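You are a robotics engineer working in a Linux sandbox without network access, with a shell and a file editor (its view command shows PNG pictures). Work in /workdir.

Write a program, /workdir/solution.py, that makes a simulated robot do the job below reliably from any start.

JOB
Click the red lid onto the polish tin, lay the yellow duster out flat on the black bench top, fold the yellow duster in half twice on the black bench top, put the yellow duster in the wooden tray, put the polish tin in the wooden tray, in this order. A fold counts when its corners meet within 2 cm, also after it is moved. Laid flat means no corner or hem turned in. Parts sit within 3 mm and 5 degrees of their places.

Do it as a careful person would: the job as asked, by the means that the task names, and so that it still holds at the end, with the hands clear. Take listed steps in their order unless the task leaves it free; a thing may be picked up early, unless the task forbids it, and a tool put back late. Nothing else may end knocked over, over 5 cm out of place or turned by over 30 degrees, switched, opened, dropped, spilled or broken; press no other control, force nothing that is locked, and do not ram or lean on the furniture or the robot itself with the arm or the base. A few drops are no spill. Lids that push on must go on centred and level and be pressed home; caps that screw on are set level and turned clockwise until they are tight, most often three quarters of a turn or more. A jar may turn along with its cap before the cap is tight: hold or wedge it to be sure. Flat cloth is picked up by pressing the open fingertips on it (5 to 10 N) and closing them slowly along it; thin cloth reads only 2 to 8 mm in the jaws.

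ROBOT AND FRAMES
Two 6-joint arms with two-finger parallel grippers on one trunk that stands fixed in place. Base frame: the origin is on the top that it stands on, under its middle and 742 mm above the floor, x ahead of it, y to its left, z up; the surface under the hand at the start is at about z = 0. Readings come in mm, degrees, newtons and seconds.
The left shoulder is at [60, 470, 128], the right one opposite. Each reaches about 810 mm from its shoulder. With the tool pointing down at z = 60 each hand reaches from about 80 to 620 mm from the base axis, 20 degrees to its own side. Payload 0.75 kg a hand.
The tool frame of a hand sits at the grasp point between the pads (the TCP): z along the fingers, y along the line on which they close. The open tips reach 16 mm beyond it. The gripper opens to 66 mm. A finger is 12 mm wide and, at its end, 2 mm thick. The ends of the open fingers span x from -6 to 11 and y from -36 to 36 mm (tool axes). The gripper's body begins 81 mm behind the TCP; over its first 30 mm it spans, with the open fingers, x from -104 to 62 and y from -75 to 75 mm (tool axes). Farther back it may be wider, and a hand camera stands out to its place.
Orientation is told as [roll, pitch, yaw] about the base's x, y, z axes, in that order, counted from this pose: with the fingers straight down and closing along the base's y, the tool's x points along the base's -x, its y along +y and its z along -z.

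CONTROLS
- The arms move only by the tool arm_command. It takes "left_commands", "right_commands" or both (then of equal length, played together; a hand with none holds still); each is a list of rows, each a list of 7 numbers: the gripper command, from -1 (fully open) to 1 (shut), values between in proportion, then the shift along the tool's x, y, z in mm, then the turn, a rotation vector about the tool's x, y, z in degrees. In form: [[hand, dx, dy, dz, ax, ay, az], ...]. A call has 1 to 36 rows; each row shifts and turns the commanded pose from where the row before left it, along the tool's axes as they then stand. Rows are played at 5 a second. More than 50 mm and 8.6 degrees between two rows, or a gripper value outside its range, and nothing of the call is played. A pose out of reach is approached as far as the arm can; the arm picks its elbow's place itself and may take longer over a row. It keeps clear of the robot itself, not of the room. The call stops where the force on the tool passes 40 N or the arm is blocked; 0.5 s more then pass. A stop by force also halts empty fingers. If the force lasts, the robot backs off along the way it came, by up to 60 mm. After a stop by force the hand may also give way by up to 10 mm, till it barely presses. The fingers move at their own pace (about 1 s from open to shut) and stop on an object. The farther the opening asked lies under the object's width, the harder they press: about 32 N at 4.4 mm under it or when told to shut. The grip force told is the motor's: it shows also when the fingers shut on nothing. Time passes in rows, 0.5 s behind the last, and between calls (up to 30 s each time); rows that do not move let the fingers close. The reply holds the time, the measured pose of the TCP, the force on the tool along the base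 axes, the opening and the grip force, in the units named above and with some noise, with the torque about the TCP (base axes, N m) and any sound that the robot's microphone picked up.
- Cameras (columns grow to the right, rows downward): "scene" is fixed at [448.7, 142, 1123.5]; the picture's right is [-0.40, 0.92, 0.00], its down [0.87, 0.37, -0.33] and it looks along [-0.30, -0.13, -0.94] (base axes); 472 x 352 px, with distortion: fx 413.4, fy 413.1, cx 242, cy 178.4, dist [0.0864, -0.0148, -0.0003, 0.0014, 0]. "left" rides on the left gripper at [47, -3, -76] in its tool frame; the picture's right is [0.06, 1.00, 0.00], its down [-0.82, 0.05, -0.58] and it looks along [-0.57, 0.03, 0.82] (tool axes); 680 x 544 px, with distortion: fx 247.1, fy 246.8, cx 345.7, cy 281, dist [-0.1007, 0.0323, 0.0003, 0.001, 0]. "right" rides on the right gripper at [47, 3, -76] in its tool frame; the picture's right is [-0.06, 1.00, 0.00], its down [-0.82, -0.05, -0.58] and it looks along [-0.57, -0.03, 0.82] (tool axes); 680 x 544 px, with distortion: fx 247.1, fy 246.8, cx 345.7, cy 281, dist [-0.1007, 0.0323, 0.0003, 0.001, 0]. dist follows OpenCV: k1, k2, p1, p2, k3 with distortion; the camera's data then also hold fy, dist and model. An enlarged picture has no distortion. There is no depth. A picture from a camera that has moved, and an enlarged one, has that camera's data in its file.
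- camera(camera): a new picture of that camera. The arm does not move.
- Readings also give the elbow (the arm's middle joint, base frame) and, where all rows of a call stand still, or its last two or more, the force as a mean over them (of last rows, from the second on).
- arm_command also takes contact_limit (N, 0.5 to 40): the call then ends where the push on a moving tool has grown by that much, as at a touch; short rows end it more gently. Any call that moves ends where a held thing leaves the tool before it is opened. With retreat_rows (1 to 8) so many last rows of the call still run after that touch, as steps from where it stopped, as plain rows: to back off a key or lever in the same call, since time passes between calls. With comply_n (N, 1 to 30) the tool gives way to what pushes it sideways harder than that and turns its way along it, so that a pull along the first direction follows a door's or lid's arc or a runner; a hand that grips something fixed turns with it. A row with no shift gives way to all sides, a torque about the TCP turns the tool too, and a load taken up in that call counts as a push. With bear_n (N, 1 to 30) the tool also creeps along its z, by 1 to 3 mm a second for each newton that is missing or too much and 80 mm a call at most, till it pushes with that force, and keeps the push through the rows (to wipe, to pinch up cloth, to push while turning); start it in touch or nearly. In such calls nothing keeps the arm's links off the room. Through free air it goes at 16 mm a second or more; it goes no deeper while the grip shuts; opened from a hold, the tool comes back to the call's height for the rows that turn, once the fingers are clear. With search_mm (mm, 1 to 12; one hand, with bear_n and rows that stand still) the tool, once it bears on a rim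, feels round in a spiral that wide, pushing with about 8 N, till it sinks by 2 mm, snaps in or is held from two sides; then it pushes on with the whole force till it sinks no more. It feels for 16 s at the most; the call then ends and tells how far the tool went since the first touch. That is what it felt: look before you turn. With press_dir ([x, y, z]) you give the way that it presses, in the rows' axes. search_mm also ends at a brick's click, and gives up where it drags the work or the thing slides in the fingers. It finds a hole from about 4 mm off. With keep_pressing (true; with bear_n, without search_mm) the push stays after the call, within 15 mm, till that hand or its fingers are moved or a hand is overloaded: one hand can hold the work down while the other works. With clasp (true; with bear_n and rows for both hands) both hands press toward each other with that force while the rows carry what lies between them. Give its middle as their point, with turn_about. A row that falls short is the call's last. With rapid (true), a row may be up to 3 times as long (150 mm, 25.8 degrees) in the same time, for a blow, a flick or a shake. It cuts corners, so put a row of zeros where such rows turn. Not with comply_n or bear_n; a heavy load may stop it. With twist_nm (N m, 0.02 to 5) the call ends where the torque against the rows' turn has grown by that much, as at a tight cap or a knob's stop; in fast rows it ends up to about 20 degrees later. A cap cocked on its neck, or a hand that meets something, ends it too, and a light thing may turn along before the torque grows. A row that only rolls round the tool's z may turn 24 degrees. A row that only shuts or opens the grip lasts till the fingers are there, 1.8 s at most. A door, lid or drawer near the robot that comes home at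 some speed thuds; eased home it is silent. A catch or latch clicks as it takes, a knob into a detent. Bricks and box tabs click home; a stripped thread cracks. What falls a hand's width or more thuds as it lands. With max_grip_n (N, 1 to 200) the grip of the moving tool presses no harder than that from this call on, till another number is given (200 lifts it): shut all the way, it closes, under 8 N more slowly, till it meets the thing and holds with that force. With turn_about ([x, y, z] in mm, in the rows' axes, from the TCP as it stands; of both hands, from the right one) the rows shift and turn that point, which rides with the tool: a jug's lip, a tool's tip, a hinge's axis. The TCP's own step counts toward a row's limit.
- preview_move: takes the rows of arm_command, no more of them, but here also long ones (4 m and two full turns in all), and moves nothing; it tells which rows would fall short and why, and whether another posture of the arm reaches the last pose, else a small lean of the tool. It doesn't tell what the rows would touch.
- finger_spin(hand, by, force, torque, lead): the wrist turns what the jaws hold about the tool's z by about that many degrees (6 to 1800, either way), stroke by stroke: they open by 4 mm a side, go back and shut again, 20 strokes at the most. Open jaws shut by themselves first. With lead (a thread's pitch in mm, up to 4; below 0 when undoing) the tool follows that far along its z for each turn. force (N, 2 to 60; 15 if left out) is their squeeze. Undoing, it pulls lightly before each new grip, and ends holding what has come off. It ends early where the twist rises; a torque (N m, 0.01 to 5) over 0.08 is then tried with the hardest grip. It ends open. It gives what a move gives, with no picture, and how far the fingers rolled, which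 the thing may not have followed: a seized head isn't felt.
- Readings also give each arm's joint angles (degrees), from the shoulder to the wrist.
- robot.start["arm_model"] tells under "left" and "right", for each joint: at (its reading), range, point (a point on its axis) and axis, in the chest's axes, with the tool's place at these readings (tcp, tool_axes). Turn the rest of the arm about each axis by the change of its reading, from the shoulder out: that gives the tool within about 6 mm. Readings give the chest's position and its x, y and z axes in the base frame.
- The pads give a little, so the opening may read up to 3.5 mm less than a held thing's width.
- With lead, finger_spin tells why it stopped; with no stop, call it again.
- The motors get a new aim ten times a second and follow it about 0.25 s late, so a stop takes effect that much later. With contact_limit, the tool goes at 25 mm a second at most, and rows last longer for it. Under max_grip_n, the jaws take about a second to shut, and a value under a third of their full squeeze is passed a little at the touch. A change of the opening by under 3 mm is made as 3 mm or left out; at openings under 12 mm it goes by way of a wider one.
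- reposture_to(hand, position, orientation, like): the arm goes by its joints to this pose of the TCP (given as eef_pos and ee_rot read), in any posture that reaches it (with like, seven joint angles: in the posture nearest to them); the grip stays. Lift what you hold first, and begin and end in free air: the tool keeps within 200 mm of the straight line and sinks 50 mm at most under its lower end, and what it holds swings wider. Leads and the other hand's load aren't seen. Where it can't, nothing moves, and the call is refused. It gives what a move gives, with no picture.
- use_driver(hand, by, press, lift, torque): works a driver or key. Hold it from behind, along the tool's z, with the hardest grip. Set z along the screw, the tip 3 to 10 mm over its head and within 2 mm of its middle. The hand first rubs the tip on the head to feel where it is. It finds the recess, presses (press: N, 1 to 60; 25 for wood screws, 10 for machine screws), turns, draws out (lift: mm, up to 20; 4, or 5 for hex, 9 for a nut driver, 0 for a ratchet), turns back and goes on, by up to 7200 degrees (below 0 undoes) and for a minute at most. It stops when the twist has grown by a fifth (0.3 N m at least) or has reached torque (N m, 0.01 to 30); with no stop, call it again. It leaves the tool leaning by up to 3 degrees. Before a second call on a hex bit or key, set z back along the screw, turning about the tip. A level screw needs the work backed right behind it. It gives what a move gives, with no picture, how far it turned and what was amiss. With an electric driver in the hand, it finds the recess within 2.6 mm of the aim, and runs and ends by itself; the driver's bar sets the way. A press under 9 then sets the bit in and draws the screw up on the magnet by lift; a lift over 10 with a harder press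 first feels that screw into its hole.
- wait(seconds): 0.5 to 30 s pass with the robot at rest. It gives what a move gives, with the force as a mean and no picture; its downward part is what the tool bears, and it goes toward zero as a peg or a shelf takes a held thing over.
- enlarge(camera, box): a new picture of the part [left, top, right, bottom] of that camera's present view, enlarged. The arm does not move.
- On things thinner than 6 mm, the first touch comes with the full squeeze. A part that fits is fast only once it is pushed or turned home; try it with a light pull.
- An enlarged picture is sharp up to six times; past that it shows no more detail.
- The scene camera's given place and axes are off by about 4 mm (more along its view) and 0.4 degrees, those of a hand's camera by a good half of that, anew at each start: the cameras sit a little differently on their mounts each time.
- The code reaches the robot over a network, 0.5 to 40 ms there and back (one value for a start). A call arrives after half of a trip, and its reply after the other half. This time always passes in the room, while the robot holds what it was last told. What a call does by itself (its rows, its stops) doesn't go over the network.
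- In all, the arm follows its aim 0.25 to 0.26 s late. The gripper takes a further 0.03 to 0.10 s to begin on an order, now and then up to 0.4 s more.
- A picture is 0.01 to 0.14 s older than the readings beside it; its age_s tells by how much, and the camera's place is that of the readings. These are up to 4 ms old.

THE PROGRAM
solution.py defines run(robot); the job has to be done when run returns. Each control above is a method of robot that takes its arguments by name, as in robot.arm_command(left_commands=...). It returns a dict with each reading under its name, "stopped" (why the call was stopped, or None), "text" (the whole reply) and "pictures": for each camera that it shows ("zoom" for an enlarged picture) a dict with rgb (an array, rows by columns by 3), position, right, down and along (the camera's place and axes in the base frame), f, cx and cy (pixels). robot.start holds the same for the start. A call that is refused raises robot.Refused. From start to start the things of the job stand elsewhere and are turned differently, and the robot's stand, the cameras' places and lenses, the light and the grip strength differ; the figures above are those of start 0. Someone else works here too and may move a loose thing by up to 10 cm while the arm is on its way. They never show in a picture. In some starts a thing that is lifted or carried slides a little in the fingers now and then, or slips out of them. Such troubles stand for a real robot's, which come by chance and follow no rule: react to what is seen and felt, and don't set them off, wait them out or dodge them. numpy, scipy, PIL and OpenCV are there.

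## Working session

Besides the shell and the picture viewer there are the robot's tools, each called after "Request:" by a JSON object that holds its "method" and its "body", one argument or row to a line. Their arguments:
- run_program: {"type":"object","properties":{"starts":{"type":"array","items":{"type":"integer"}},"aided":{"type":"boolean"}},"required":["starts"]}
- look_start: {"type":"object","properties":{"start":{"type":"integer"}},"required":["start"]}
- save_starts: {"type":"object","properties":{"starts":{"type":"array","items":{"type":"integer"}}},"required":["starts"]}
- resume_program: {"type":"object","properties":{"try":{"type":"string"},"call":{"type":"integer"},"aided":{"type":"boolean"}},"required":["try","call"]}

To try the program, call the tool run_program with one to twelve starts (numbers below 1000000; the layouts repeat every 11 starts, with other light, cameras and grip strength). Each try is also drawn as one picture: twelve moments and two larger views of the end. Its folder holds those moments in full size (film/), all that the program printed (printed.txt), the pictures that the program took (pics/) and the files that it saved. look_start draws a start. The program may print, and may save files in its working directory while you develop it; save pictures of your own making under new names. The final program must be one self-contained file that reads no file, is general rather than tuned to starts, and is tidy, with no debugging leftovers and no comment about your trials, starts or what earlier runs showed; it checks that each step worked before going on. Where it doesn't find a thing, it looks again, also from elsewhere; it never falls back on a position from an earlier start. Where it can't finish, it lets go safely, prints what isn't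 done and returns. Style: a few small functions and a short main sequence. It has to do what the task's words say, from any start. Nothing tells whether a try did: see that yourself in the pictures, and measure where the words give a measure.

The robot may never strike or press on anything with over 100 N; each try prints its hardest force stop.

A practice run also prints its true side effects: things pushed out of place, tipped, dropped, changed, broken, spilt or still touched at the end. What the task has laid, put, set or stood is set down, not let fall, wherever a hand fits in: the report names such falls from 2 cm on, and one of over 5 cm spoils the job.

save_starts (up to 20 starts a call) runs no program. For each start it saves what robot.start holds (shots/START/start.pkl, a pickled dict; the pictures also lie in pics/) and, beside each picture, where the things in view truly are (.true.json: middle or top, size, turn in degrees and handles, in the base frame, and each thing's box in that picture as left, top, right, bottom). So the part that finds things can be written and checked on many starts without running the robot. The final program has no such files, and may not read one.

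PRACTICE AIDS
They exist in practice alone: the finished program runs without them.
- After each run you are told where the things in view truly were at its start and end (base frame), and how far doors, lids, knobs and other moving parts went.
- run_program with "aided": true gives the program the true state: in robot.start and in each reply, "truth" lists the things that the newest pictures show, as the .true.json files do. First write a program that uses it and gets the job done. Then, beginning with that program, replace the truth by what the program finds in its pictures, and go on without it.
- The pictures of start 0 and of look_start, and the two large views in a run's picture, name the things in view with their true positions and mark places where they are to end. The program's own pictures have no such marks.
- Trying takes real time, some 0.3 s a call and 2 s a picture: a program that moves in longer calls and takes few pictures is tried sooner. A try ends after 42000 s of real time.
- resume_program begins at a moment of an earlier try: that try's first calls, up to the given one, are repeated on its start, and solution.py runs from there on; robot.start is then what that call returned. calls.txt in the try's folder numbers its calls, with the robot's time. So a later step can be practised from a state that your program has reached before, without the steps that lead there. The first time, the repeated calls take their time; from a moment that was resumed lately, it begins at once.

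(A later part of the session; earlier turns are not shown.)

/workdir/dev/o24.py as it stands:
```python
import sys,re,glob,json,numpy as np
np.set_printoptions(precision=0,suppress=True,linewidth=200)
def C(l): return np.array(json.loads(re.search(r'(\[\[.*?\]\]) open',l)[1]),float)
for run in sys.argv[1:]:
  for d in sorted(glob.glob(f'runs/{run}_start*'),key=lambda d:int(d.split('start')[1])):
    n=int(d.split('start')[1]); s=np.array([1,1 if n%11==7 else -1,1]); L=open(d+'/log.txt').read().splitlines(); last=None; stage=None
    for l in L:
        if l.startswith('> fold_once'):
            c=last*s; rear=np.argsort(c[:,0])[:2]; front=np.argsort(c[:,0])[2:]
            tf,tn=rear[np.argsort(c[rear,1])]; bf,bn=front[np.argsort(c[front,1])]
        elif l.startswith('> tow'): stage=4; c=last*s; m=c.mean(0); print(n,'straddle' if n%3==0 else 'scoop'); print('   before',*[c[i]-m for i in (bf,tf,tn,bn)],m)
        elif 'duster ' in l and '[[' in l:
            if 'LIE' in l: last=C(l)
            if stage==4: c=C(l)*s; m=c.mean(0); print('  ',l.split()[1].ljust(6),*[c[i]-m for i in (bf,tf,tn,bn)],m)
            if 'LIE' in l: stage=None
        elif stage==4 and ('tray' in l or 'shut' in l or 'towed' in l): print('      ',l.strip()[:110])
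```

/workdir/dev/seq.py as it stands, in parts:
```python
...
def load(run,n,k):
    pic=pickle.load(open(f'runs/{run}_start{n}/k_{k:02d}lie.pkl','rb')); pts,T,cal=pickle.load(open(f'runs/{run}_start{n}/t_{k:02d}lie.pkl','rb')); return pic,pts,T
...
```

```bash
cd /workdir && for r in 043 044; do echo $r; for d in runs/${r}_start*; do awk '/^> /{st=$2} /pinch t=/{ok=($0 ~ /True/); n[st]++; if(!ok) m[st]++} END{for(k in n) print k, n[k], m[k]+0}' $d/log.txt; done | awk '{a[$1]+=$2;b[$1]+=$3} END{for(k in a) print "  ",k,a[k],b[k]}'; done; grep -A3 "^> fold_once" runs/044_start107/log.txt runs/043_start107/log.txt | cut -c1-330
```

```text
043
   fold_once 15 0
   fold_again 15 0
   tow 8 0
   draw_out 28 3
   bring_over 3 0
   sheet 109 5
044
   fold_once 14 0
   fold_again 9 0
   tow 3 0
   draw_out 32 1
   sheet 154 23
runs/044_start107/log.txt:> fold_once t=344 .
runs/044_start107/log.txt-   pinch t=364 (44, 10, 0) True left at [214.4 -20.3] closing 0 lean 0 w=1.7 right at [ 214.7 -320. ] closing -180 lean 0 w=1.7
runs/044_start107/log.txt-   duster hang w=[1.7, 1.7] [[385, -236, 21], [75, -261, 68], [91, -249, 13], [397, -225, 26]] open 0.12 top 185.0 pairs 59 all 327 xy 324
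runs/044_start107/log.txt-< fold_once True
--
runs/044_start107/log.txt:> fold_once t=686 .
runs/044_start107/log.txt-   pinch t=707 (44, 10, 0) True left at [224.8 -33.4] closing -1 lean 0 w=2.0 right at [ 218.1 -331.8] closing 179 lean 0 w=2.0
runs/044_start107/log.txt-   duster hang w=[2.0, 1.7] [[81, -258, 23], [387, -228, 26], [380, -244, 22], [74, -271, 71]] open 0.11 top 180.0 pairs 50 all 319 xy 316
runs/044_start107/log.txt-< fold_once True
--
runs/043_start107/log.txt:> fold_once t=485 .
runs/043_start107/log.txt-   pinch t=506 (44, 10, 0) True left at [217.7  46.4] closing 0 lean 0 w=2.0 right at [ 218.1 -247.8] closing -180 lean 0 w=2.0
runs/043_start107/log.txt-   duster hang w=[2.0, 2.0] [[82, -260, 35], [389, -242, 22], [390, -253, 22], [80, -268, 47]] open 0.12 top 185.0 pairs 15 all 311 xy 310
runs/043_start107/log.txt-< fold_once True
```

```bash
cd /workdir && cat dev/o25.py; cat dev/o22.py; ls runs/044_start107
```

```text
import sys; sys.path.insert(0,'dev'); from seq import *
run=sys.argv[1]; ims=[]; w=int(sys.argv[2]); cols=int(sys.argv[3])
for a in sys.argv[4:]:
    n,ks=a.split(':')
    for k in map(int,ks.split(',')):
        pic,pts,T=load(run,n,k); im=top(pic,T,half=205,mid=(235,-180),step=410/w,label=f'{n}:{k} {cover(pts):.2f}',grips=pinches(run,n,k),s=-1 if int(n)%11==7 else 1)
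        M=Map((235,-180*(-1 if int(n)%11==7 else 1)),205,410/w)
        for i,c in enumerate(T['own_corners']):
            u,v=M.cell(np.array(c)); cv2.putText(im,f'{i}',(int(M.size-v+8),int(M.size-u+14)),0,0.5,(255,0,0),2)
        ims.append(im)
mont(ims,'v/a.png',cols,w)
import sys; sys.path.insert(0,'dev'); from seq import *
run,after,half,cols,w=sys.argv[1],sys.argv[2],float(sys.argv[3]),int(sys.argv[4]),int(sys.argv[5]); ims=[]
for d in sorted(glob.glob(f'runs/{run}_start*'),key=lambda d:int(d.split('start')[1])):
    n=int(d.split('start')[1])
    for k in re.findall(rf'> {after}.*?duster LIE (\d+)',open(d+'/log.txt').read(),re.S):
        pic,pts,T=load(run,n,int(k)); ims.append(top(pic,T,half=half,mid=(pts.max(0)+pts.min(0))[:2]/2,step=2*half/w,label=f'{n}:{k}'))
mont(ims,'v/a.png',cols,w)
calls.txt
film
film.png
k_01lie.pkl
k_01lie.png
k_02lie.pkl
k_02lie.png
k_03lie.pkl
k_03lie.png
k_04lie.pkl
k_04lie.png
k_05hang.pkl
k_05hang.png
k_05lie.pkl
k_05lie.png
k_06lie.pkl
k_06lie.png
k_07hang.pkl
k_07hang.png
k_07lie.pkl
k_07lie.png
k_08lie.pkl
k_08lie.png
k_09hang.pkl
k_09hang.png
k_09lie.pkl
k_09lie.png
k_10lie.pkl
k_10lie.png
k_11hang.pkl
k_11hang.png
k_11lie.pkl
k_11lie.png
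k_12lie.pkl
k_12lie.png
k_13hang.pkl
k_13hang.png
k_13lie.pkl
k_13lie.png
k_14lie.pkl
k_14lie.png
k_15hang.pkl
k_15hang.png
k_15lie.pkl
k_15lie.png
k_16hang.pkl
k_16hang.png
k_16lie.pkl
k_16lie.png
k_17hang.pkl
k_17hang.png
k_17lie.pkl
k_17lie.png
k_18hang.pkl
k_18hang.png
k_18lie.pkl
k_18lie.png
k_19lie.pkl
k_19lie.png
k_20hang.pkl
k_20hang.png
k_20lie.pkl
k_20lie.png
k_21hang.pkl
k_21hang.png
k_21lie.pkl
k_21lie.png
k_22hang.pkl
k_22hang.png
k_22lie.pkl
k_22lie.png
k_23hang.pkl
k_23hang.png
k_23lie.pkl
k_23lie.png
k_24lie.pkl
k_24lie.png
k_25hang.pkl
k_25hang.png
k_25lie.pkl
k_25lie.png
k_26hang.pkl
k_26hang.png
k_26lie.pkl
k_26lie.png
k_27lie.pkl
k_27lie.png
k_28lie.pkl
k_28lie.png
k_29lie.pkl
k_29lie.png
log.txt
pics
printed.txt
solution.py
t_01lie.pkl
t_02lie.pkl
t_03lie.pkl
t_04lie.pkl
t_05lie.pkl
t_06lie.pkl
t_07lie.pkl
t_08lie.pkl
t_09lie.pkl
t_10lie.pkl
t_11lie.pkl
t_12lie.pkl
t_13lie.pkl
t_14lie.pkl
t_15lie.pkl
t_16lie.pkl
t_17lie.pkl
t_18lie.pkl
t_19lie.pkl
t_20lie.pkl
t_21lie.pkl
t_22lie.pkl
t_23lie.pkl
t_24lie.pkl
t_25lie.pkl
t_26lie.pkl
t_27lie.pkl
t_28lie.pkl
t_29lie.pkl
```

```bash
cd /workdir && python3 dev/o25.py 044 400 4 107:13,14,25,26 100:20,21 109:9,10 101:12,13 108:20,21
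```

```text
(no output)
```

View /workdir/v/a.png

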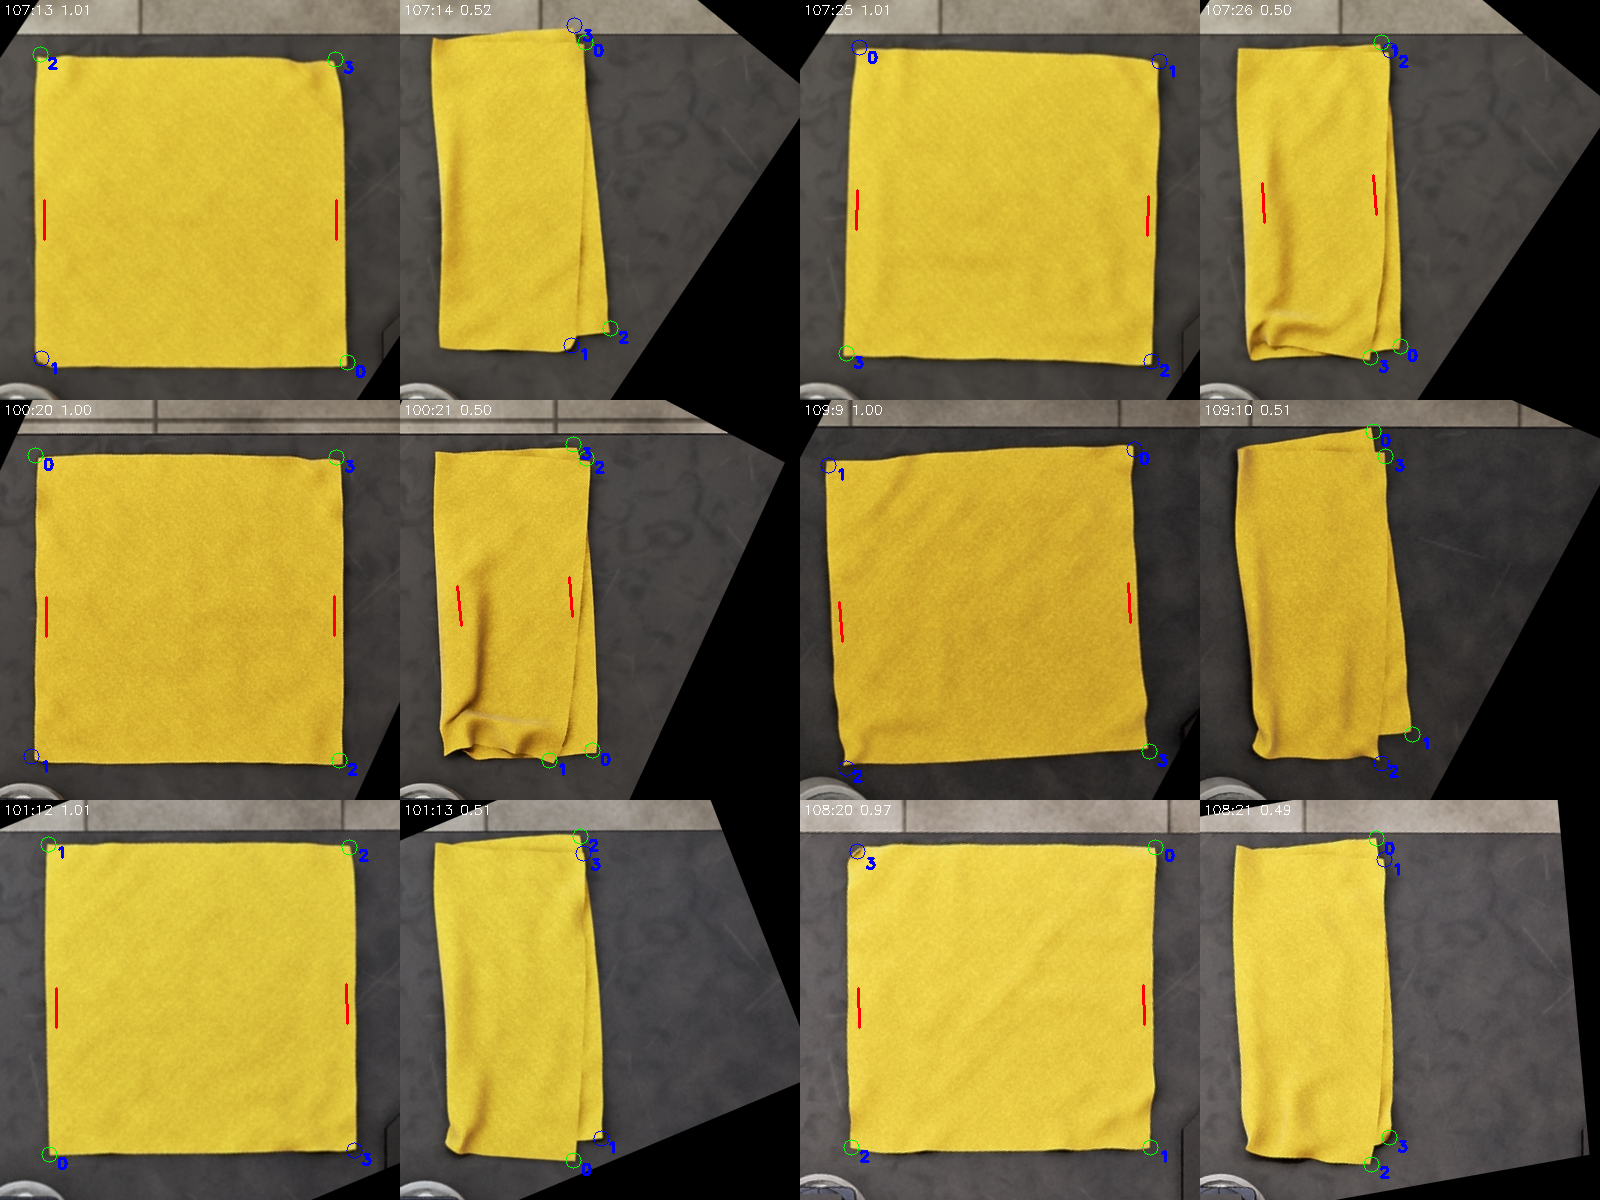

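```bash
cd /workdir && wc -l dev/e*.py && for f in dev/e18.py dev/e19.py dev/e20.py dev/e21.py dev/e22.py dev/e23.py; do echo "##### $f"; head -c 2600 $f; done; ls old
```

```text
  15 dev/e18.py
   6 dev/e19.py
  26 dev/e20.py
  18 dev/e21.py
  17 dev/e22.py
  27 dev/e23.py
  17 dev/e24.py
   4 dev/ed.py
 130 total
##### dev/e18.py
def tow(rig, hand, spot, closing, pinch, shift, height):
    pose = first(reaching(hand, spot, yaw, (yaw, yaw + 180), range(0, 48, 2)) for yaw in yaws_for(hand, spot, closing))
    hover(rig, {hand: pose}, pinch.opening, 1.5); pinch_up(rig, {hand: pose}, pinch); keep(f'{N[0]}up', rig.look(hand)); dust(rig, 'up')
    rig.move({hand: [(pose[0] + k * shift + z * Z, pose[1]) for k, z in ((0.1, height * 0.7), (0.3, height), (0.6, height))]}, pace=16); keep(f'{N[0]}high', rig.look(hand)); keep(f'{N[0]}scene', rig.look_at(spot, 170)); dust(rig, 'high')
    rig.move({hand: [(pose[0] + k * shift + z * Z, pose[1]) for k, z in ((0.9, 20), (1, 8))]}, pace=16)
    rig.grip([hand], 0, 4, bear_n=4, keep_pressing=True); rig.grip([hand], pinch.opening, 3, bear_n=4); rig.lift([hand], 60)
    return survey(rig, 8)
def run(robot):
    rig = begin(robot); s = side(rig.near)
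    points = survey(rig); log(fold_again(rig, points)); points = survey(rig, 8)
    quad = corners(points); a, b = sorted(quad, key=lambda c: -c[0])[:2]; out = unit((a + b) / 2 - quad.mean(0))
    edge = crossing(points, quad.mean(0), out)
    points = tow(rig, rig.far, edge - 8 * out, bearing(out) + 90, Pinch(46, 16), 60 * out, 55)
    quad = corners(points); tip = max(quad, key=lambda c: c[0] - s * c[1]); out = unit(tip - quad.mean(0))
    points = tow(rig, rig.far, tip - 22 * out, bearing(out) + 90, Pinch(64, 6), vec(0, -70 * s, 0), 55)
##### dev/e19.py
@hooked('follow')
def _(old, rig, paths, pace, rest=0):
    old(rig, paths, pace, rest); keep(f'{N[0]:02d}hang{rest}', rig.look(rig.near)); dust(rig, f'hang w={[rig.width(h) for h in HANDS]}'); show(rig, 'f')
def run(robot):
    rig = begin(robot)
    points = survey(rig); log(fold_again(rig, points)); points = survey(rig, 6)
##### dev/e20.py
@hooked('rock')
def _(old, rig, angles, press):
    out = old(rig, angles, press)
    log("   rock", [(h, round(float(a), 2), round(float(z), 2), round(float(np.degrees(rig.pose(h)[1][2, 1])), 2), round(float(unit(np.cross(rig.pose(h)[1][:, 1], Z)) @ rig.reading[h + "_torque"]), 2)) for (h, a), z in zip(angles.items(), out)]); return out
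@hooked('follow')
def _(old, rig, paths, pace, rest=0):
    old(rig, paths, pace, rest); dust(rig, f'hang w={[rig.width(h) for h in HANDS]}')
    if not rest: keep(f'{N[0]:02d}end', rig.look(rig.near)); dust(rig, 'end')
told('tug')
def one(rig, points, way, facing):
    found = first(plan_sheet(rig, points, edge, drape, 44, 4) for w, edge, drape in choices(rig, points, np.zeros(3), 0) if drape.facing @ facing > 0.8 and (turn(drape.twist * Z) @ drape.facing) @ way > 0.8)
    log('round', way, found is not None, now(rig)); log(lift_and_lay(rig, found[0], Pinch(44, 11))); return survey(rig)
def run(robot):
    global SWEEP
    rig = begin(robot)
    points = survey(rig)
    points = one(rig, points, X, X)
    p = tail_pulls(rig, points); log(p)
    tug(rig, p); points = survey(rig); log('flat', is_flat(points))
    SWEEP = 14
    points = one(rig, points, -X, -X); log('flat', is_flat(points))
    p = corner_pulls(rig, points); log(p)
    if p: tug(rig, p); points = survey(rig); log('flat', is_flat(points))
@hooked('press_and_shut')
def _(old, rig, draws, pinch):
    old(rig, draws, pinch); log('   draws', draws); show(rig, 'shut', draws); rig.look('scene'); dust(rig, 'shut')
##### dev/e21.py
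@hooked('follow')
def _(old, rig, paths, pace, rest=0):
    old(rig, paths, pace, rest)
    if not rest: keep(f'{N[0]:02d}end', rig.look(rig.near)); dust(rig, 'end')
@hooked('let_go')
def _(old, rig, hands, opening=50):
    if opening == 36: keep(f'{N[0]:02d}towed', rig.look(rig.far)); show(rig, 'towed', hands); dust(rig, 'towed')
    old(rig, hands, opening)
def run(robot):
    global CAP
    rig = begin(robot); CAP = rig.reading['time_s'] + 260
    try:
        packet = fold_twice(rig, lay_out(rig))
        CAP = 1e9
        log('packet', packet is not None)
        if packet is None: packet = survey(rig, 6)
        if cover(packet) < 0.36: log(slide_into_tray(rig, packet))
    except Trouble as t: log('trouble', t)
##### dev/e22.py
@hooked('move', Rig)
def _(old, rig, paths, pace=45.0, **k):
    out = old(rig, paths, pace, **k)
    if pace == 16 and len(paths) == 1: keep(f'{N[0]:02d}towed', rig.look(rig.far)); show(rig, 'towed', paths); rig.look('scene'); dust(rig, 'towed')
    return out
@hooked('press_and_shut')
def _(old, rig, draws, pinch):
    old(rig, draws, pinch); show(rig, 'shut', draws)
    if len(draws) == 1: keep(f'{N[0]:02d}shut', rig.look(rig.far))
    rig.look('scene'); dust(rig, 'shut')
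def run(robot):
    rig = begin(robot)
    try:
        points = survey(rig); log(fold_again(rig, points)); points = survey(rig, 6); log(is_packet(points))
        log(slide_into_tray(rig, points)); pack_tin(rig)
    except Trouble as t: log('trouble', t)
    park(rig)
##### dev/e23.py
def straddle(rig, points, out, tray, slot, bite):
    hand, reach = rig.far, points @ out
    ideal = max(squared(points), key=lambda c: c @ out)
    spot = ideal - max(24, ideal @ out - reach.max() + 15) * out
    log('   straddle', ideal, ideal @ out - reach.max())
    stops = [(spot, out), (spot + 15 * out + 48 * Z, out)]
    stops += [(at(slot + along * tray.length + across * tray.across, z) + 12 * slanted(tray, angle), slanted(tray, angle)) for along, across, z, angle in COURSE]
    poses = [reaching(hand, place, bearing(-way), (bearing(-way), bearing(way)), range(0, 48, 2)) for place, way in stops]
    if not all(poses): raise Trouble("the tray is out of reach")
    hover(rig, {hand: poses[0]}, WIDEST, 1.5)
    if undisturbed(rig) and pinch_up(rig, {hand: poses[0]}, Pinch(WIDEST, 6)):
        rig.move({hand: poses[1:]}, pace=16)
    let_go(rig, [hand], 36)
if start_no() % 3 == 0:
    tow = straddle; told('tow')
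@hooked('move', Rig)
def _(old, rig, paths, pace=45.0, **k):
    out = old(rig, paths, pace, **k)
    if pace == 16 and len(paths) == 1: keep(f'{N[0]:02d}towed', rig.look(rig.far)); show(rig, 'towed', paths); dust(rig, 'towed')
    return out
@hooked('press_and_shut')
def _(old, rig, draws, pinch):
    old(rig, draws, pinch)
    if pinch.force in (6, 9, 21): show(rig, 'shut', draws); keep(f'{N[0]:02d}shut', rig.look(rig.far)); dust(rig, 'shut')
@hooked('tug')
def _(old, rig, pulls):
    log('   pulls', {h: (fingertips(p)[:2], w[:2]) for h, (p, w) in pulls.items()}); old(rig, pulls)
dev_033
dev_e
src_033
src_035
src_038
src_041
src_043
```

```bash
cd /workdir && for r in 036 037 039 040 041 042; do echo "#### $r"; wc -l runs/${r}_start6/log.txt; tail -1 runs/${r}_start6/calls.txt; grep -E "^(>|#|==)|duster" runs/${r}_start6/log.txt | sed -E 's/cover=.*frame=\[[^]]*\]//; s/open [0-9.]+ //' | cut -c1-170 | head -24; done
```

```text
#### 036
3 runs/036_start6/log.txt
272 325.7 s camera
   duster LIE 1 t=325  [[66, -170, 4], [71, -176, 4], [385, -154, 18], [381, -157, 9]] top 24.0 pairs 10 all 320
   duster LIE 2 t=325  [[66, -170, 4], [71, -176, 4], [385, -154, 18], [381, -157, 9]] top 24.0 pairs 10 all 320
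#### 037
10 runs/037_start6/log.txt
290 358.8 s camera
   duster LIE 1 t=325  [[66, -170, 4], [71, -176, 4], [385, -154, 18], [381, -157, 9]] top 24.0 pairs 10 all 320
   duster hang w=[5.2, 3.4] [[488, -181, 24], [488, -182, 33], [546, -179, 30], [531, -177, 27]] top 182.0 pairs 15 all 58
   duster hang w=[5.2, 3.4] [[335, -175, 1], [326, -178, 1], [340, -167, 19], [335, -167, 14]] top 32.0 pairs 9 all 25
   duster LIE 2 t=359  [[336, -174, 1], [327, -177, 1], [341, -166, 19], [336, -166, 14]] top 24.0 pairs 9 all 25
#### 039
37 runs/039_start6/log.txt
311 384.0 s camera
   duster LIE 1 t=291  [[403, 7, 1], [90, 22, 1], [82, -293, 16], [383, -308, 1]] top 16.0 pairs 313 all 441 xy 441
   duster LIE 2 t=317  [[418, -12, -3], [111, 17, 1], [96, -297, 16], [390, -306, 1]] top 16.0 pairs 308 all 430 xy 430
> tug t=317
   duster LIE 3 t=333  [[398, -13, 1], [90, 22, 1], [69, -295, 16], [366, -318, 2]] top 16.0 pairs 310 all 438 xy 438
   duster LIE 4 t=369  [[379, -10, 1], [88, 35, 1], [44, -269, 16], [332, -313, 2]] top 16.0 pairs 294 all 425 xy 425
> tug t=369
   duster LIE 5 t=384  [[387, -7, 1], [84, 33, 1], [33, -271, 16], [329, -312, 1]] top 16.0 pairs 306 all 442 xy 442
#### 040
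36 runs/040_start6/log.txt
296 359.6 s camera
   duster LIE 1 t=291  [[403, 7, 1], [90, 22, 1], [82, -293, 16], [383, -308, 1]] top 16.0 pairs 313 all 441 xy 441
   duster shut [[379, -16, 1], [103, 26, 1], [92, -288, 16], [365, -281, 1]] top 16.0 pairs 279 all 404 xy 404
   duster LIE 2 t=313  [[373, 4, 10], [101, 26, 1], [82, -287, 16], [378, -295, 1]] top 21.0 pairs 296 all 424 xy 424
> tug t=313
   duster LIE 3 t=329  [[386, 0, 5], [91, 31, 1], [69, -285, 16], [370, -303, 1]] top 17.0 pairs 302 all 435 xy 435
   duster shut [[384, 0, 3], [112, -6, 1], [94, -262, 1], [362, -303, 1]] top 19.0 pairs 272 all 391 xy 391
   duster hang w=[2.5, 2.4] [[490, -31, 53], [498, -57, 299], [473, -313, 291], [476, -328, 64]] top 321.0 pairs 247 all 369 xy 297
   duster hang w=[2.5, 2.5] [[378, -35, 1], [126, -46, 1], [105, -315, 1], [368, -345, 1]] top 27.0 pairs 265 all 391 xy 391
   duster end [[378, -35, 1], [126, -46, 1], [105, -315, 1], [368, -345, 1]] top 27.0 pairs 265 all 391 xy 391
   duster LIE 4 t=360  [[377, -35, 2], [87, -28, 1], [110, -320, 1], [369, -345, 1]] top 19.0 pairs 290 all 424 xy 424
#### 041
44 runs/041_start6/log.txt
413 523.0 s camera
   duster LIE 1 t=291  [[403, 7, 1], [90, 22, 1], [82, -293, 16], [383, -308, 1]] top 16.0 pairs 313 all 441 xy 441
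> sheet +x twist -87 length 311 worth 2.35
   duster hang w=[3.4, 0.0] [[89, -102, 75], [44, -82, 299], [-17, -83, 49], [117, -180, 1]] top 326.0 pairs 229 all 322 xy 165
   duster end [[259, -110, 9], [472, -80, 6], [189, -3, 5], [271, -149, 1]] top 40.0 pairs 215 all 293 xy 293
   duster LIE 2 t=324  [[259, -110, 8], [431, -85, -59], [189, -3, 5], [271, -149, 1]] top 37.0 pairs 186 all 263 xy 256
> tug t=324
   duster LIE 3 t=340  [[251, -101, 8], [409, 23, 1], [100, -3, 9], [267, -148, 1]] top 34.0 pairs 221 all 310 xy 310
> sheet +x twist -96 length 311 worth 1.73
   duster hang w=[2.4, 2.7] [[27, -348, 57], [30, -308, 288], [33, -62, 293], [28, -41, 54]] top 323.0 pairs 240 all 371 xy 307
   duster end [[158, -325, 1], [417, -303, -7], [451, -52, 1], [179, -13, 1]] top 28.0 pairs 275 all 400 xy 400
   duster LIE 4 t=380  [[161, -324, 1], [412, -340, -49], [416, -37, -73], [182, -13, 1]] top 10.0 pairs 256 all 403 xy 400
> tug t=380
   duster LIE 5 t=397  [[77, -325, 1], [386, -346, 1], [414, -37, 7], [104, -9, 1]] top 11.0 pairs 311 all 443 xy 443
> tug t=397
   duster LIE 6 t=409  [[79, -327, 1], [389, -356, 1], [419, -43, 5], [110, -13, 1]] top 10.0 pairs 311 all 443 xy 443
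> fold_once t=409 .
   duster hang w=[2.7, 2.5] [[392, -239, 26], [389, -228, 28], [77, -255, 32], [76, -259, 43]] top 182.0 pairs 12 all 317 xy 317
   duster end [[398, -163, 1], [397, -153, 5], [81, -165, 1], [82, -166, 2]] top 29.0 pairs 11 all 317 xy 317
   duster LIE 7 t=445  [[398, -162, 1], [397, -153, 5], [81, -164, 1], [82, -164, 2]] top 16.0 pairs 10 all 317 xy 317
> fold_again t=445 .
   duster hang w=[1.9, 3.4] [[539, -171, 25], [538, -175, 24], [529, -181, 22], [521, -171, 23]] top 179.0 pairs 13 all 18 xy 18
   duster end [[334, -164, 10], [334, -167, 9], [330, -172, 5], [327, -170, 3]] top 36.0 pairs 4 all 12 xy 9
   duster LIE 8 t=481  [[337, -163, 10], [337, -166, 9], [333, -170, 5], [330, -169, 3]] top 23.0 pairs 4 all 12 xy 9
> slide_into_tray t=481 .
#### 042
28 runs/042_start6/log.txt
357 423.9 s camera
   duster LIE 1 t=325  [[66, -170, 4], [71, -176, 4], [385, -154, 18], [381, -157, 9]] top 24.0 pairs 10 all 320 xy 319
> fold_again t=325 .
   duster shut [[90, -177, 5], [95, -179, 5], [366, -147, 16], [362, -149, 11]] top 23.0 pairs 7 all 278 xy 278
   duster hang w=[2.9, 2.2] [[517, -45, -47], [496, -169, 29], [552, -152, 30], [555, -32, -36]] top 181.0 pairs 59 all 163 xy 149
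   duster LIE 2 t=358  [[388, -33, 1], [323, -157, 4], [333, -138, 2], [378, -13, 13]] top 41.0 pairs 25 all 154 xy 154
> slide_into_tray t=358 .
> steer t=358 right [263.1 -83.6   0. ] [251.2 -42.    0. ] -23.122900492114468
   duster LIE 3 t=372  [[385, -51, 1], [278, -139, 6], [290, -129, 11], [384, -29, 13]] top 42.0 pairs 25 all 153 xy 153
   duster LIE 4 t=372  [[385, -51, 1], [278, -139, 6], [290, -129, 11], [384, -29, 13]] top 42.0 pairs 25 all 153 xy 153
> move_tin t=372 right [ 305.3 -550.5   38.5] [260. -25.   0.] 12
   duster LIE 5 t=392  [[379, 10, 1], [269, -65, 3], [285, -9, 23], [377, 30, 11]] top 42.0 pairs 62 all 144 xy 144
> move_tin t=392 left [265.7 -28.2  38.5] [-35.5 263.2   6. ] 44
   duster LIE 6 t=422  [[381, 12, 1], [272, -70, 5], [291, -33, 9], [379, 32, 11]] top 41.0 pairs 42 all 148 xy 148
```

```bash
cd /workdir && python3 - <<'E'
import pickle,json
for f in ['runs/043_start101/t_17lie.pkl','runs/043_start101/t_19lie.pkl','runs/043_start101/t_15lie.pkl']:
    print(pickle.load(open(f,'rb'))[1])
s=pickle.load(open('shots/0/start.pkl','rb')); print(s.keys())
import glob
print(open(glob.glob('shots/0/*scene*true.json')[0] if glob.glob('shots/0/*scene*true.json') else glob.glob('shots/0/pics/*scene*true.json')[0]).read())
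E
cat runs/043_start101/printed.txt; ls runs/043_start101 | grep -v "^[kt]_"
```

```text
{'name': 'yellow duster', 'centre': [261.0, -83.0, 5.0], 'corners': [[182.0, -10.0, 17.0], [186.0, -165.0, 17.0], [338.0, -163.0, 4.0], [340.0, -8.0, 5.0]], 'top_z': 20.0, 'own_corners': [[338.0, -163.0, 4.0], [333.0, -156.0, 5.0], [335.0, -153.0, 6.0], [338.0, -148.0, 5.0]], 'lies_open': 0.25}
{'name': 'yellow duster', 'centre': [175.0, 222.0, 11.0], 'corners': [[101.0, 295.0, 23.0], [96.0, 147.0, 20.0], [244.0, 139.0, 16.0], [252.0, 296.0, 17.0]], 'top_z': 32.0, 'own_corners': [[246.0, 144.0, 16.0], [244.0, 139.0, 16.0], [246.0, 146.0, 14.0], [251.0, 156.0, 10.0]], 'lies_open': 0.26}
{'name': 'yellow duster', 'centre': [220.0, -142.0, 1.0], 'corners': [[60.0, -290.0, 1.0], [373.0, -303.0, 7.0], [379.0, 6.0, 2.0], [66.0, 4.0, 1.0]], 'top_z': 10.0, 'own_corners': [[60.0, -290.0, 1.0], [82.0, 2.0, 1.0], [379.0, 6.0, 2.0], [373.0, -303.0, 7.0]], 'lies_open': 0.98}
dict_keys(['stopped', 'text', 'time_s', 'left_eef_pos', 'left_ee_rot', 'left_ft_force', 'left_torque', 'left_gripper_width', 'left_grip_force', 'left_joint angles', 'left_elbow', 'right_eef_pos', 'right_ee_rot', 'right_ft_force', 'right_torque', 'right_gripper_width', 'right_grip_force', 'right_joint angles', 'right_elbow', 'chest position', 'chest axes', 'pictures', 'arm_model'])
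{"time_s": 0.0, "things": [{"name": "polish tin", "centre": [277.0, -281.0, 18.0], "size": [54.0, 54.0, 36.0], "yaw": 155.0, "tilt": 0, "foot_top_z": [0.0, 36.0], "box": [114, 187, 137, 209]}, {"name": "polish tin lid", "centre": [351.0, -390.0, 7.0], "size": [57.0, 57.0, 13.0], "yaw": 147.0, "tilt": 0, "foot_top_z": [0.0, 13.0], "box": [66, 197, 90, 218]}, {"name": "yellow duster", "centre": [-152.0, -170.0, 23.0], "corners": [[-210.0, -278.0, 16.0], [-102.0, -223.0, 1.0], [-106.0, -56.0, 2.0], [-205.0, -87.0, 12.0]], "top_z": 84.0, "own_corners": [[-109.0, -198.0, 1.0], [-106.0, -56.0, 2.0], [-104.0, -203.0, 45.0], [-201.0, -278.0, 1.0]], "lies_open": 0.23, "box": [201, 59, 259, 117]}, {"name": "black bench top", "top": [90.0, -100.0, 0.0], "size": [1280.0, 620.0], "yaw": 90.0}, {"name": "wooden tray", "top": [218.0, 224.0, 6.0], "size": [226.0, 306.0], "yaw": 96.0}, {"name": "wooden tray", "centre": [218.0, 224.0, 14.0], "size": [240.0, 320.0, 28.0], "yaw": 96.0, "tilt": 0, "foot_top_z": [0.0, 28.0], "box": [244, 184, 364, 329]}]}
cal.pkl
calls.txt
film
film.png
log.txt
pics
printed.txt
solution.py
```

```bash
cd /workdir && for r in 036 037 039 040 041 042; do d=runs/${r}_start6; echo "$r $(stat -c %y $d/solution.py | cut -c12-19) first $(stat -c %y $d/k_01lie.pkl | cut -c12-19) last $(stat -c %y $d/log.txt | cut -c12-19) end $(stat -c %y $d/calls.txt| cut -c12-19) $(tail -1 $d/calls.txt)"; done; head -5 runs/041_start6/calls.txt; grep -n -E " 29[01]\.[0-9] s" runs/041_start6/calls.txt runs/038_start6/calls.txt | head -20; grep -n -E " 32[45]\.[0-9] s" runs/042_start6/calls.txt runs/035_start6/calls.txt; grep -n -E " (409|445|481)\.[0-9] s" runs/041_start6/calls.txt; nproc; python3 dev/o24.py 043; tail -8 runs/041_start6/log.txt | cut -c1-250
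```

```text
036 14:42:51 first 15:10:36 last 15:10:39 end 00:00:00 272 325.7 s camera
037 16:15:48 first 16:15:51 last 16:21:40 end 00:00:00 290 358.8 s camera
039 19:05:51 first 19:33:21 last 19:44:25 end 00:00:00 311 384.0 s camera
040 19:51:07 first 19:51:10 last 19:57:52 end 00:00:00 296 359.6 s camera
041 20:05:20 first 20:05:23 last 20:31:45 end 00:00:00 413 523.0 s camera
042 20:43:21 first 21:12:45 last 21:22:43 end 00:00:00 357 423.9 s camera
1 1.1 s arm_command
2 1.1 s camera
3 2.9 s arm_command
4 2.9 s enlarge
5 2.9 s enlarge
runs/041_start6/calls.txt:229:229 290.5 s arm_command
runs/041_start6/calls.txt:230:230 290.5 s camera
runs/041_start6/calls.txt:231:231 290.5 s enlarge
runs/041_start6/calls.txt:232:232 290.5 s camera
runs/041_start6/calls.txt:233:233 290.5 s camera
runs/041_start6/calls.txt:234:234 290.6 s enlarge
runs/041_start6/calls.txt:235:235 290.6 s camera
runs/041_start6/calls.txt:236:236 290.6 s camera
runs/041_start6/calls.txt:237:237 290.6 s enlarge
runs/041_start6/calls.txt:238:238 290.7 s camera
runs/042_start6/calls.txt:263:263 325.4 s arm_command
runs/042_start6/calls.txt:264:264 325.4 s camera
runs/042_start6/calls.txt:265:265 325.4 s enlarge
runs/042_start6/calls.txt:266:266 325.4 s camera
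runs/042_start6/calls.txt:267:267 325.5 s camera
runs/042_start6/calls.txt:268:268 325.6 s enlarge
runs/042_start6/calls.txt:269:269 325.6 s camera
329:329 409.2 s arm_command
330:330 409.2 s camera
331:331 409.3 s enlarge
332:332 409.3 s camera
375:375 481.2 s arm_command
376:376 481.2 s camera
377:377 481.3 s enlarge
378:378 481.3 s camera
379:379 481.3 s camera
2
101 scoop
   before [-0. -2.  1.] [-3. -1.  0.] [-1.  8. -1.] [ 5. -4. -1.] [310. 152.   6.]
       shut t=536 left tip=[250.1   7.6   5. ] z=[0.03, -0.07, -1.0] F=[-3.5, 9.4, 10.2] w=6.3 q=[-68.4  32.4  83.2  
   shut   [ 0. -2.  1.] [-3. -0.  0.] [-2.  8. -1.] [ 5. -4. -1.] [310. 154.   6.]
       towed t=543 left tip=[120.1 275.   20.5] z=[0.02, -0.03, -1.0] F=[3.0, -4.1, 0.0] w=3.1 q=[ -74.4  -16.9  148.
   towed  [-1.  0.  0.] [-3.  7.  2.] [0. 2. 2.] [  4. -10.  -5.] [ 246. -147.   16.]
   LIE    [-1.  0.  0.] [-3.  7.  2.] [-1.  2.  2.] [  4. -10.  -4.] [ 247. -146.   14.]
102 straddle
   before [ 4. -2. -2.] [-6.  2. -2.] [-6.  8. -2.] [  8. -10.   6.] [336. 116.   4.]
       shut t=602 left tip=[230.8  36.7   3.1] z=[0.02, -0.01, -1.0] F=[0.5, 2.0, 8.1] w=3.6 q=[-71.2  28.   91.4   4
   shut   [ 3. -1. -1.] [-5.  3. -2.] [-5.  8. -1.] [  7. -10.   5.] [335. 106.   3.]
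       towed t=609 left tip=[ 53.1 280.6  21.1] z=[0.01, -0.02, -1.0] F=[1.4, -0.9, 1.9] w=3.5 q=[-96.9 -20.5 150.7  
   towed  [ 4.  1. -3.] [-3.  8. -3.] [-4.  4.  1.] [  4. -14.   5.] [ 197. -172.   14.]
   LIE    [ 3.  1. -4.] [-3.  8. -3.] [-5.  4.  1.] [  4. -14.   5.] [ 197. -172.   14.]
105 straddle
   before [ 2. -1. -1.] [-6.  6. -1.] [ 4. -1.  1.] [ 2. -4.  2.] [290. 141.   2.]
       shut t=387 left tip=[209.5  31.7   2.7] z=[0.03, -0.01, -1.0] F=[-0.4, 4.8, 7.8] w=3.0 q=[-71.2  28.5  90.5   
   shut   [ 2. -1. -1.] [-7.  7. -1.] [ 4. -2.  2.] [ 2. -3.  1.] [294. 130.   2.]
       towed t=394 left tip=[ 55.5 288.4  19.1] z=[0.01, -0.03, -1.0] F=[1.6, -1.2, 3.7] w=3.0 q=[-91.8 -21.2 152.1  
   towed  [-0.  3. -0.] [-8. 12. -0.] [ 6. -8.  0.] [ 2. -6.  0.] [ 196. -166.    8.]
   LIE    [-0.  2. -1.] [-7. 12. -1.] [ 5. -8.  1.] [ 3. -6.  0.] [ 196. -164.    8.]
106 scoop
   before [ -5. -10.   0.] [-10.   2.  -1.] [6. 2. 2.] [ 9.  6. -1.] [395.  90.   2.]
       shut t=954 right tip=[304.2 -57.    1.6] z=[0.04, 0.06, -1.0] F=[-4.0, -6.8, 11.5] w=5.1 q=[ 59.   29.2  89.4 
   shut   [ -6. -10.   0.] [-10.   2.  -1.] [6. 2. 2.] [10.  6. -1.] [396.  88.   2.]
       towed t=960 right tip=[ 147.6 -295.6   20. ] z=[0.01, 0.03, -1.0] F=[4.6, 4.2, -1.0] w=2.4 q=[ 62.5 -19.5 149.
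   towed  [-5. -6.  0.] [-11.  12.   0.] [ 6. -4.  1.] [ 9. -2. -2.] [ 265. -162.    9.]
   LIE    [-5. -6. -0.] [-10.  12.   0.] [ 6. -5.  2.] [ 9. -2. -2.] [ 265. -161.    8.]
107 scoop
   before [-2. -2. -4.] [-6.  1. -6.] [ 4.  3. 10.] [ 4. -3. -2.] [360. 127.   6.]
       shut t=585 left tip=[272.9  23.2   4.4] z=[0.04, -0.06, -1.0] F=[-2.4, 7.6, 10.8] w=8.5 q=[-65.1  31.5  84.7  
   shut   [-3. -1. -2.] [-6.  2. -6.] [ 4.  1. 10.] [ 5. -3. -2.] [361. 126.   6.]
       towed t=592 left tip=[116.4 273.5  23.1] z=[0.01, -0.03, -1.0] F=[2.5, -5.0, -0.5] w=6.5 q=[-75.2 -17.3 147.7 
   towed  [-4.  4. -5.] [-6.  9. -7.] [ 6. -7. 10.] [ 4. -7.  1.] [ 236. -136.   14.]
   LIE    [-4.  4. -4.] [-6.  9. -7.] [ 6. -6. 10.] [ 4. -7.  1.] [ 236. -136.   14.]
108 straddle
   before [ 4. -7. -4.] [-8. 10. -0.] [ 2. -4.  4.] [2. 0. 2.] [416.  85.   2.]
       shut t=541 left tip=[297.4  57.4   3.8] z=[0.03, -0.0, -1.0] F=[0.1, 3.2, 7.9] w=5.7 q=[-60.1  30.8  86.1  -0.
   shut   [ 4. -7. -4.] [-8. 11. -0.] [ 0. -3.  4.] [ 2. -0.  0.] [414.  78.   2.]
       towed t=548 left tip=[ 97.3 267.3  20.4] z=[0.02, -0.02, -1.0] F=[0.7, 0.3, 1.7] w=3.5 q=[-79.8 -15.6 147.1  -
   towed  [ 2. -7. -2.] [-6. 22.  2.] [-0. -9.  2.] [ 4. -5. -2.] [ 252. -171.   10.]
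   LIE    [ 2. -8. -1.] [-6. 22. -1.] [ -0. -10.   3.] [ 4. -6. -0.] [ 252. -170.    8.]
109 scoop
   before [  2. -10.  -1.] [-7.  5. -2.] [4. 4. 4.] [ 2.  0. -2.] [365.  90.   3.]
       shut t=402 left tip=[267.5  52.    5.2] z=[0.04, -0.06, -1.0] F=[-4.3, 5.9, 9.8] w=3.8 q=[-62.7  27.3  91.8  -
   shut   [  2. -10.  -1.] [-6.  6. -2.] [4. 4. 4.] [ 2.  0. -2.] [368.  88.   3.]
       towed t=408 left tip=[ 98.7 290.2  20.4] z=[0.01, -0.03, -1.0] F=[2.0, -2.9, -0.4] w=3.0 q=[-76.5 -20.6 151.  
   towed  [ 2. -4. -1.] [-4. 14. -3.] [ 2. -5.  4.] [-0. -6.  0.] [ 234. -178.   10.]
   LIE    [ 2. -4. -1.] [-4. 15. -3.] [ 2. -4.  4.] [-0. -6.  0.] [ 234. -178.   10.]
117 straddle
   before [ 5. -3. -2.] [-8.  7. -2.] [-0. -2.  2.] [ 4. -2.  0.] [411.  80.   2.]
       shut t=653 right tip=[305.9 -65.1   0.5] z=[0.02, 0.01, -1.0] F=[0.7, -1.1, 7.4] w=3.1 q=[58.4 30.2 87.7  0.5 
   shut   [ 5. -3. -2.] [-7.  7. -2.] [-4. -1.  1.] [ 5. -2.  2.] [408.  72.   3.]
       towed t=660 right tip=[ 137.2 -299.2   21.4] z=[0.02, 0.03, -1.0] F=[2.2, 2.9, -0.1] w=2.9 q=[ 65.2 -21.5 151.
   towed  [ 4. -8. -3.] [-4. 12.  3.] [-4.  1. -1.] [ 4. -4.  0.] [ 286. -208.   10.]
   LIE    [ 4. -8. -2.] [-4. 11.  4.] [-3.  1. -0.] [ 4. -4. -0.] [ 286. -208.   10.]
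> tow t=495 . [-0.4  0.9  0. ] Tray(middle=array([ 74., 218.,   0.]), length=array([1., 0., 0.]), across=array([-0.,  1., -0.])) [112.  219.3   0. ] 27
   pinch t=513 (66.0, 6, 0) True left at [219.2  38.9] closing 26 lean 0 w=10.0
   towed t=518 left tip=[ 56.1 282.3  20.6] z=[0.01, -0.03, -1.0] F=[0.8, -5.3, 0.4] w=9.8 q=[-91.6 -20.7 151.1  -0.2  47.5 -46.3] 
   duster towed [[177, 172, 18], [179, 173, 17], [181, 159, 17], [175, 158, 16]] open 0.24 top 44.0 pairs 6 all 16 xy 16
   duster LIE 10 t=523 cover=0.234 sides=[136.2 160.4 153.4 138.2] frame=[167.6 160.9] [[176, 172, 18], [179, 173, 17], [181, 159, 17], [175, 157, 16]] open 0.24 top 44.0 pairs 6 all 17 xy 16
   tray [ 74. 218.   0.] 2 [73.0, 220.0, 14.0]
< slide_into_tray True
True
```

```bash
cd /workdir && python3 - <<'E'
import json,glob
for n in range(11):
    f=glob.glob(f'shots/{n}/**/*scene*true.json',recursive=True)[0]
    T=json.load(open(f))['things']
    print(n,[(t['name'][-6:],t.get('centre',t.get('top')),t.get('yaw')) for t in T if 'tray' in t['name'] and 'centre' in t or 'bench' in t['name']])
E
for r in 043; do for n in 101 102 105 106 107 108 109 117; do grep -E "^> (steer|tow|fold_again)|duster (LIE|towed)" runs/${r}_start$n/log.txt | grep -B1 -A3 "> steer" | sed -E 's/cover=.*frame=(\[[^]]*\])/\1/; s/open [0-9.]+ //' | cut -c1-200; done; done
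```

```text
0 [('ch top', [90.0, -100.0, 0.0], 90.0), ('n tray', [218.0, 224.0, 14.0], 96.0)]
1 [('ch top', [90.0, 0.0, 0.0], 90.0), ('n tray', [145.0, 232.0, 14.0], 97.0)]
2 [('ch top', [90.0, 0.0, 0.0], 90.0), ('n tray', [203.0, 213.0, 14.0], 86.0)]
3 [('ch top', [90.0, -100.0, 0.0], 90.0)]
4 [('ch top', [90.0, -100.0, 0.0], 90.0), ('n tray', [213.0, 179.0, 14.0], 85.0)]
5 [('ch top', [90.0, -100.0, 0.0], 90.0), ('n tray', [188.0, 238.0, 14.0], 107.0)]
6 [('ch top', [90.0, -100.0, 0.0], 90.0)]
7 [('ch top', [260.0, -50.0, 0.0], -90.0), ('n tray', [235.0, -248.0, 14.0], -97.0)]
8 [('ch top', [90.0, 0.0, 0.0], 90.0), ('n tray', [132.0, 213.0, 14.0], 95.0)]
9 [('ch top', [90.0, 0.0, 0.0], 90.0), ('n tray', [206.0, 222.0, 14.0], 104.0)]
10 [('ch top', [90.0, -100.0, 0.0], 90.0), ('n tray', [189.0, 247.0, 14.0], 99.0)]
   duster LIE 17 t=508 [163.7 165.6] [[338, -163, 4], [333, -156, 5], [335, -153, 6], [338, -148, 5]] top 20.0 pairs 9 all 15 xy 15
> steer t=508 right [262.1 -88.6   0. ] [275.2 -57.8   0. ] -26.68951288582764
   duster LIE 18 t=521 [164.7 161.7] [[309, -160, 5], [307, -151, 6], [310, -150, 7], [315, -148, 5]] top 21.0 pairs 9 all 13 xy 13
> tow t=521 . [-0.3  0.9  0. ] Tray(middle=array([202., 214.,   0.]), length=array([ 1. , -0.1, -0. ]), across=array([ 0.1,  1. , -0. ])) [164.1 216.7   0. ] 37
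   duster towed [[246, 145, 18], [243, 140, 18], [245, 147, 16], [250, 157, 11]] top 37.0 pairs 12 all 20 xy 18
   duster LIE 21 t=571 [167.4 164. ] [[335, -156, 2], [327, -162, 2], [328, -168, 3], [337, -147, 10]] top 20.0 pairs 12 all 24 xy 23
> steer t=571 right [255.8 -90.7   0. ] [272.9 -29.    0. ] -11.20106726478403
   duster LIE 22 t=586 [166.2 164.2] [[340, -115, 2], [331, -119, 2], [331, -125, 2], [344, -107, 10]] top 20.0 pairs 12 all 24 xy 22
> tow t=586 . [-0.5  0.9  0. ] Tray(middle=array([ 78., 218.,   0.]), length=array([1. , 0.1, 0. ]), across=array([-0.1,  1. , -0. ])) [115.8 222.    0. ] 37
   duster towed [[201, 171, 11], [194, 164, 11], [193, 168, 15], [201, 186, 19]] top 44.0 pairs 17 all 24 xy 23
   duster LIE 12 t=356 [158.8 165.8] [[337, -159, 3], [338, -161, 1], [333, -171, 1], [339, -161, 3]] top 16.0 pairs 11 all 13 xy 13
> steer t=356 right [257.4 -91.    0. ] [242. -40.   0.] -22.065703904337624
   duster LIE 13 t=370 [166.7 158.4] [[292, -137, 4], [292, -140, 1], [284, -147, 1], [294, -140, 3]] top 18.0 pairs 11 all 13 xy 13
> tow t=370 . [-0.4  0.9  0. ] Tray(middle=array([ 74., 226.,   0.]), length=array([1., 0., 0.]), across=array([-0.,  1., -0.])) [112. 226.   0.] 37
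   duster towed [[199, 172, 8], [196, 163, 7], [189, 154, 7], [202, 174, 8]] top 47.0 pairs 11 all 24 xy 24
   duster LIE 31 t=924 [161.8 159.4] [[335, 172, 1], [331, 169, 3], [315, 172, 1], [318, 158, 2]] top 25.0 pairs 14 all 22 xy 22
> steer t=924 left [261.8  91.5   0. ] [357.3   4.9   0. ] 11.772999039756542
   duster LIE 32 t=939 [161.9 159.5] [[404, 95, 1], [401, 92, 4], [385, 92, 1], [390, 79, 2]] top 25.0 pairs 14 all 21 xy 21
> tow t=939 . [-0.5 -0.8  0. ] Tray(middle=array([ 238., -250.,    0.]), length=array([ 1. , -0.1, -0. ]), across=array([-0.1, -1. ,  0. ])) [ 200.2 -246.     0. ] 37
   duster towed [[274, -163, 7], [271, -166, 10], [254, -149, 9], [260, -168, 9]] top 38.0 pairs 20 all 24 xy 24
   duster LIE 14 t=556 [160.  158.7] [[334, -171, 3], [341, -167, 5], [341, -173, 17], [332, -174, 1]] top 19.0 pairs 13 all 18 xy 11
> steer t=556 right [263.4 -93.9   0. ] [316.1 -35.6   0. ] -15.707785123885799
   duster LIE 15 t=571 [160.9 157.5] [[357, -125, 3], [364, -124, 5], [363, -130, 17], [354, -128, 1]] top 19.0 pairs 13 all 18 xy 11
> tow t=571 . [-0.5  0.9  0. ] Tray(middle=array([130., 218.,   0.]), length=array([1. , 0.1, 0. ]), across=array([-0.1,  1. , -0. ])) [167.9 220.7   0. ] 37
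   duster towed [[233, 132, 9], [240, 143, 15], [242, 143, 24], [231, 127, 7]] top 40.0 pairs 9 all 26 xy 19
   duster LIE 16 t=505 [160.7 162.6] [[324, -171, 1], [331, -156, 4], [332, -159, 2], [336, -153, 1]] top 27.0 pairs 17 all 22 xy 22
> steer t=505 right [254.9 -89.    0. ] [359.6  -9.8   0. ] -6.635983508540619
   duster LIE 17 t=520 [163.5 160.4] [[408, -95, 1], [417, -81, 5], [417, -85, 3], [420, -78, -3]] top 22.0 pairs 17 all 21 xy 21
> tow t=520 . [-0.6  0.8  0. ] Tray(middle=array([206., 226.,   0.]), length=array([1. , 0.2, 0. ]), across=array([-0.2,  1. , -0. ])) [169.1 216.8   0. ] 37
   duster towed [[247, 149, 12], [252, 180, 11], [256, 176, 8], [255, 178, 7]] top 50.0 pairs 30 all 31 xy 31
   duster LIE 11 t=372 [161.3 161.1] [[333, -163, 1], [335, -167, 7], [325, -170, 1], [331, -154, 2]] top 22.0 pairs 12 all 17 xy 17
> steer t=372 right [258.7 -92.1   0. ] [318.1  -4.6   0. ] -13.450752822612003
   duster LIE 12 t=386 [160.  161.2] [[367, -90, 1], [369, -94, 7], [358, -95, 1], [367, -80, 2]] top 22.0 pairs 13 all 18 xy 17
> tow t=386 . [-0.6  0.8  0. ] Tray(middle=array([190., 246.,   0.]), length=array([1. , 0.1, 0. ]), across=array([-0.1,  1. , -0. ])) [152.4 240.7   0. ] 37
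   duster towed [[233, 184, 10], [236, 183, 14], [230, 164, 7], [235, 182, 9]] top 34.0 pairs 19 all 21 xy 20
   duster LIE 22 t=621 [158.8 159.6] [[329, 167, 2], [339, 155, 1], [339, 156, 3], [335, 156, 5]] top 30.0 pairs 13 all 16 xy 16
> steer t=621 left [266.2  88.2   0. ] [366.1   0.6   0. ] 11.811344144917712
   duster LIE 23 t=637 [159.2 162.7] [[403, 87, 1], [416, 77, 1], [415, 78, 3], [411, 78, 5]] top 31.0 pairs 13 all 16 xy 16
> tow t=637 . [-0.6 -0.8  0. ] Tray(middle=array([ 238., -250.,    0.]), length=array([ 1. , -0.1, -0. ]), across=array([-0.1, -1. ,  0. ])) [ 200.4 -244.7    0. ] 37
   duster towed [[282, -196, 13], [290, -216, 7], [291, -212, 10], [283, -207, 9]] top 65.0 pairs 12 all 22 xy 22
```

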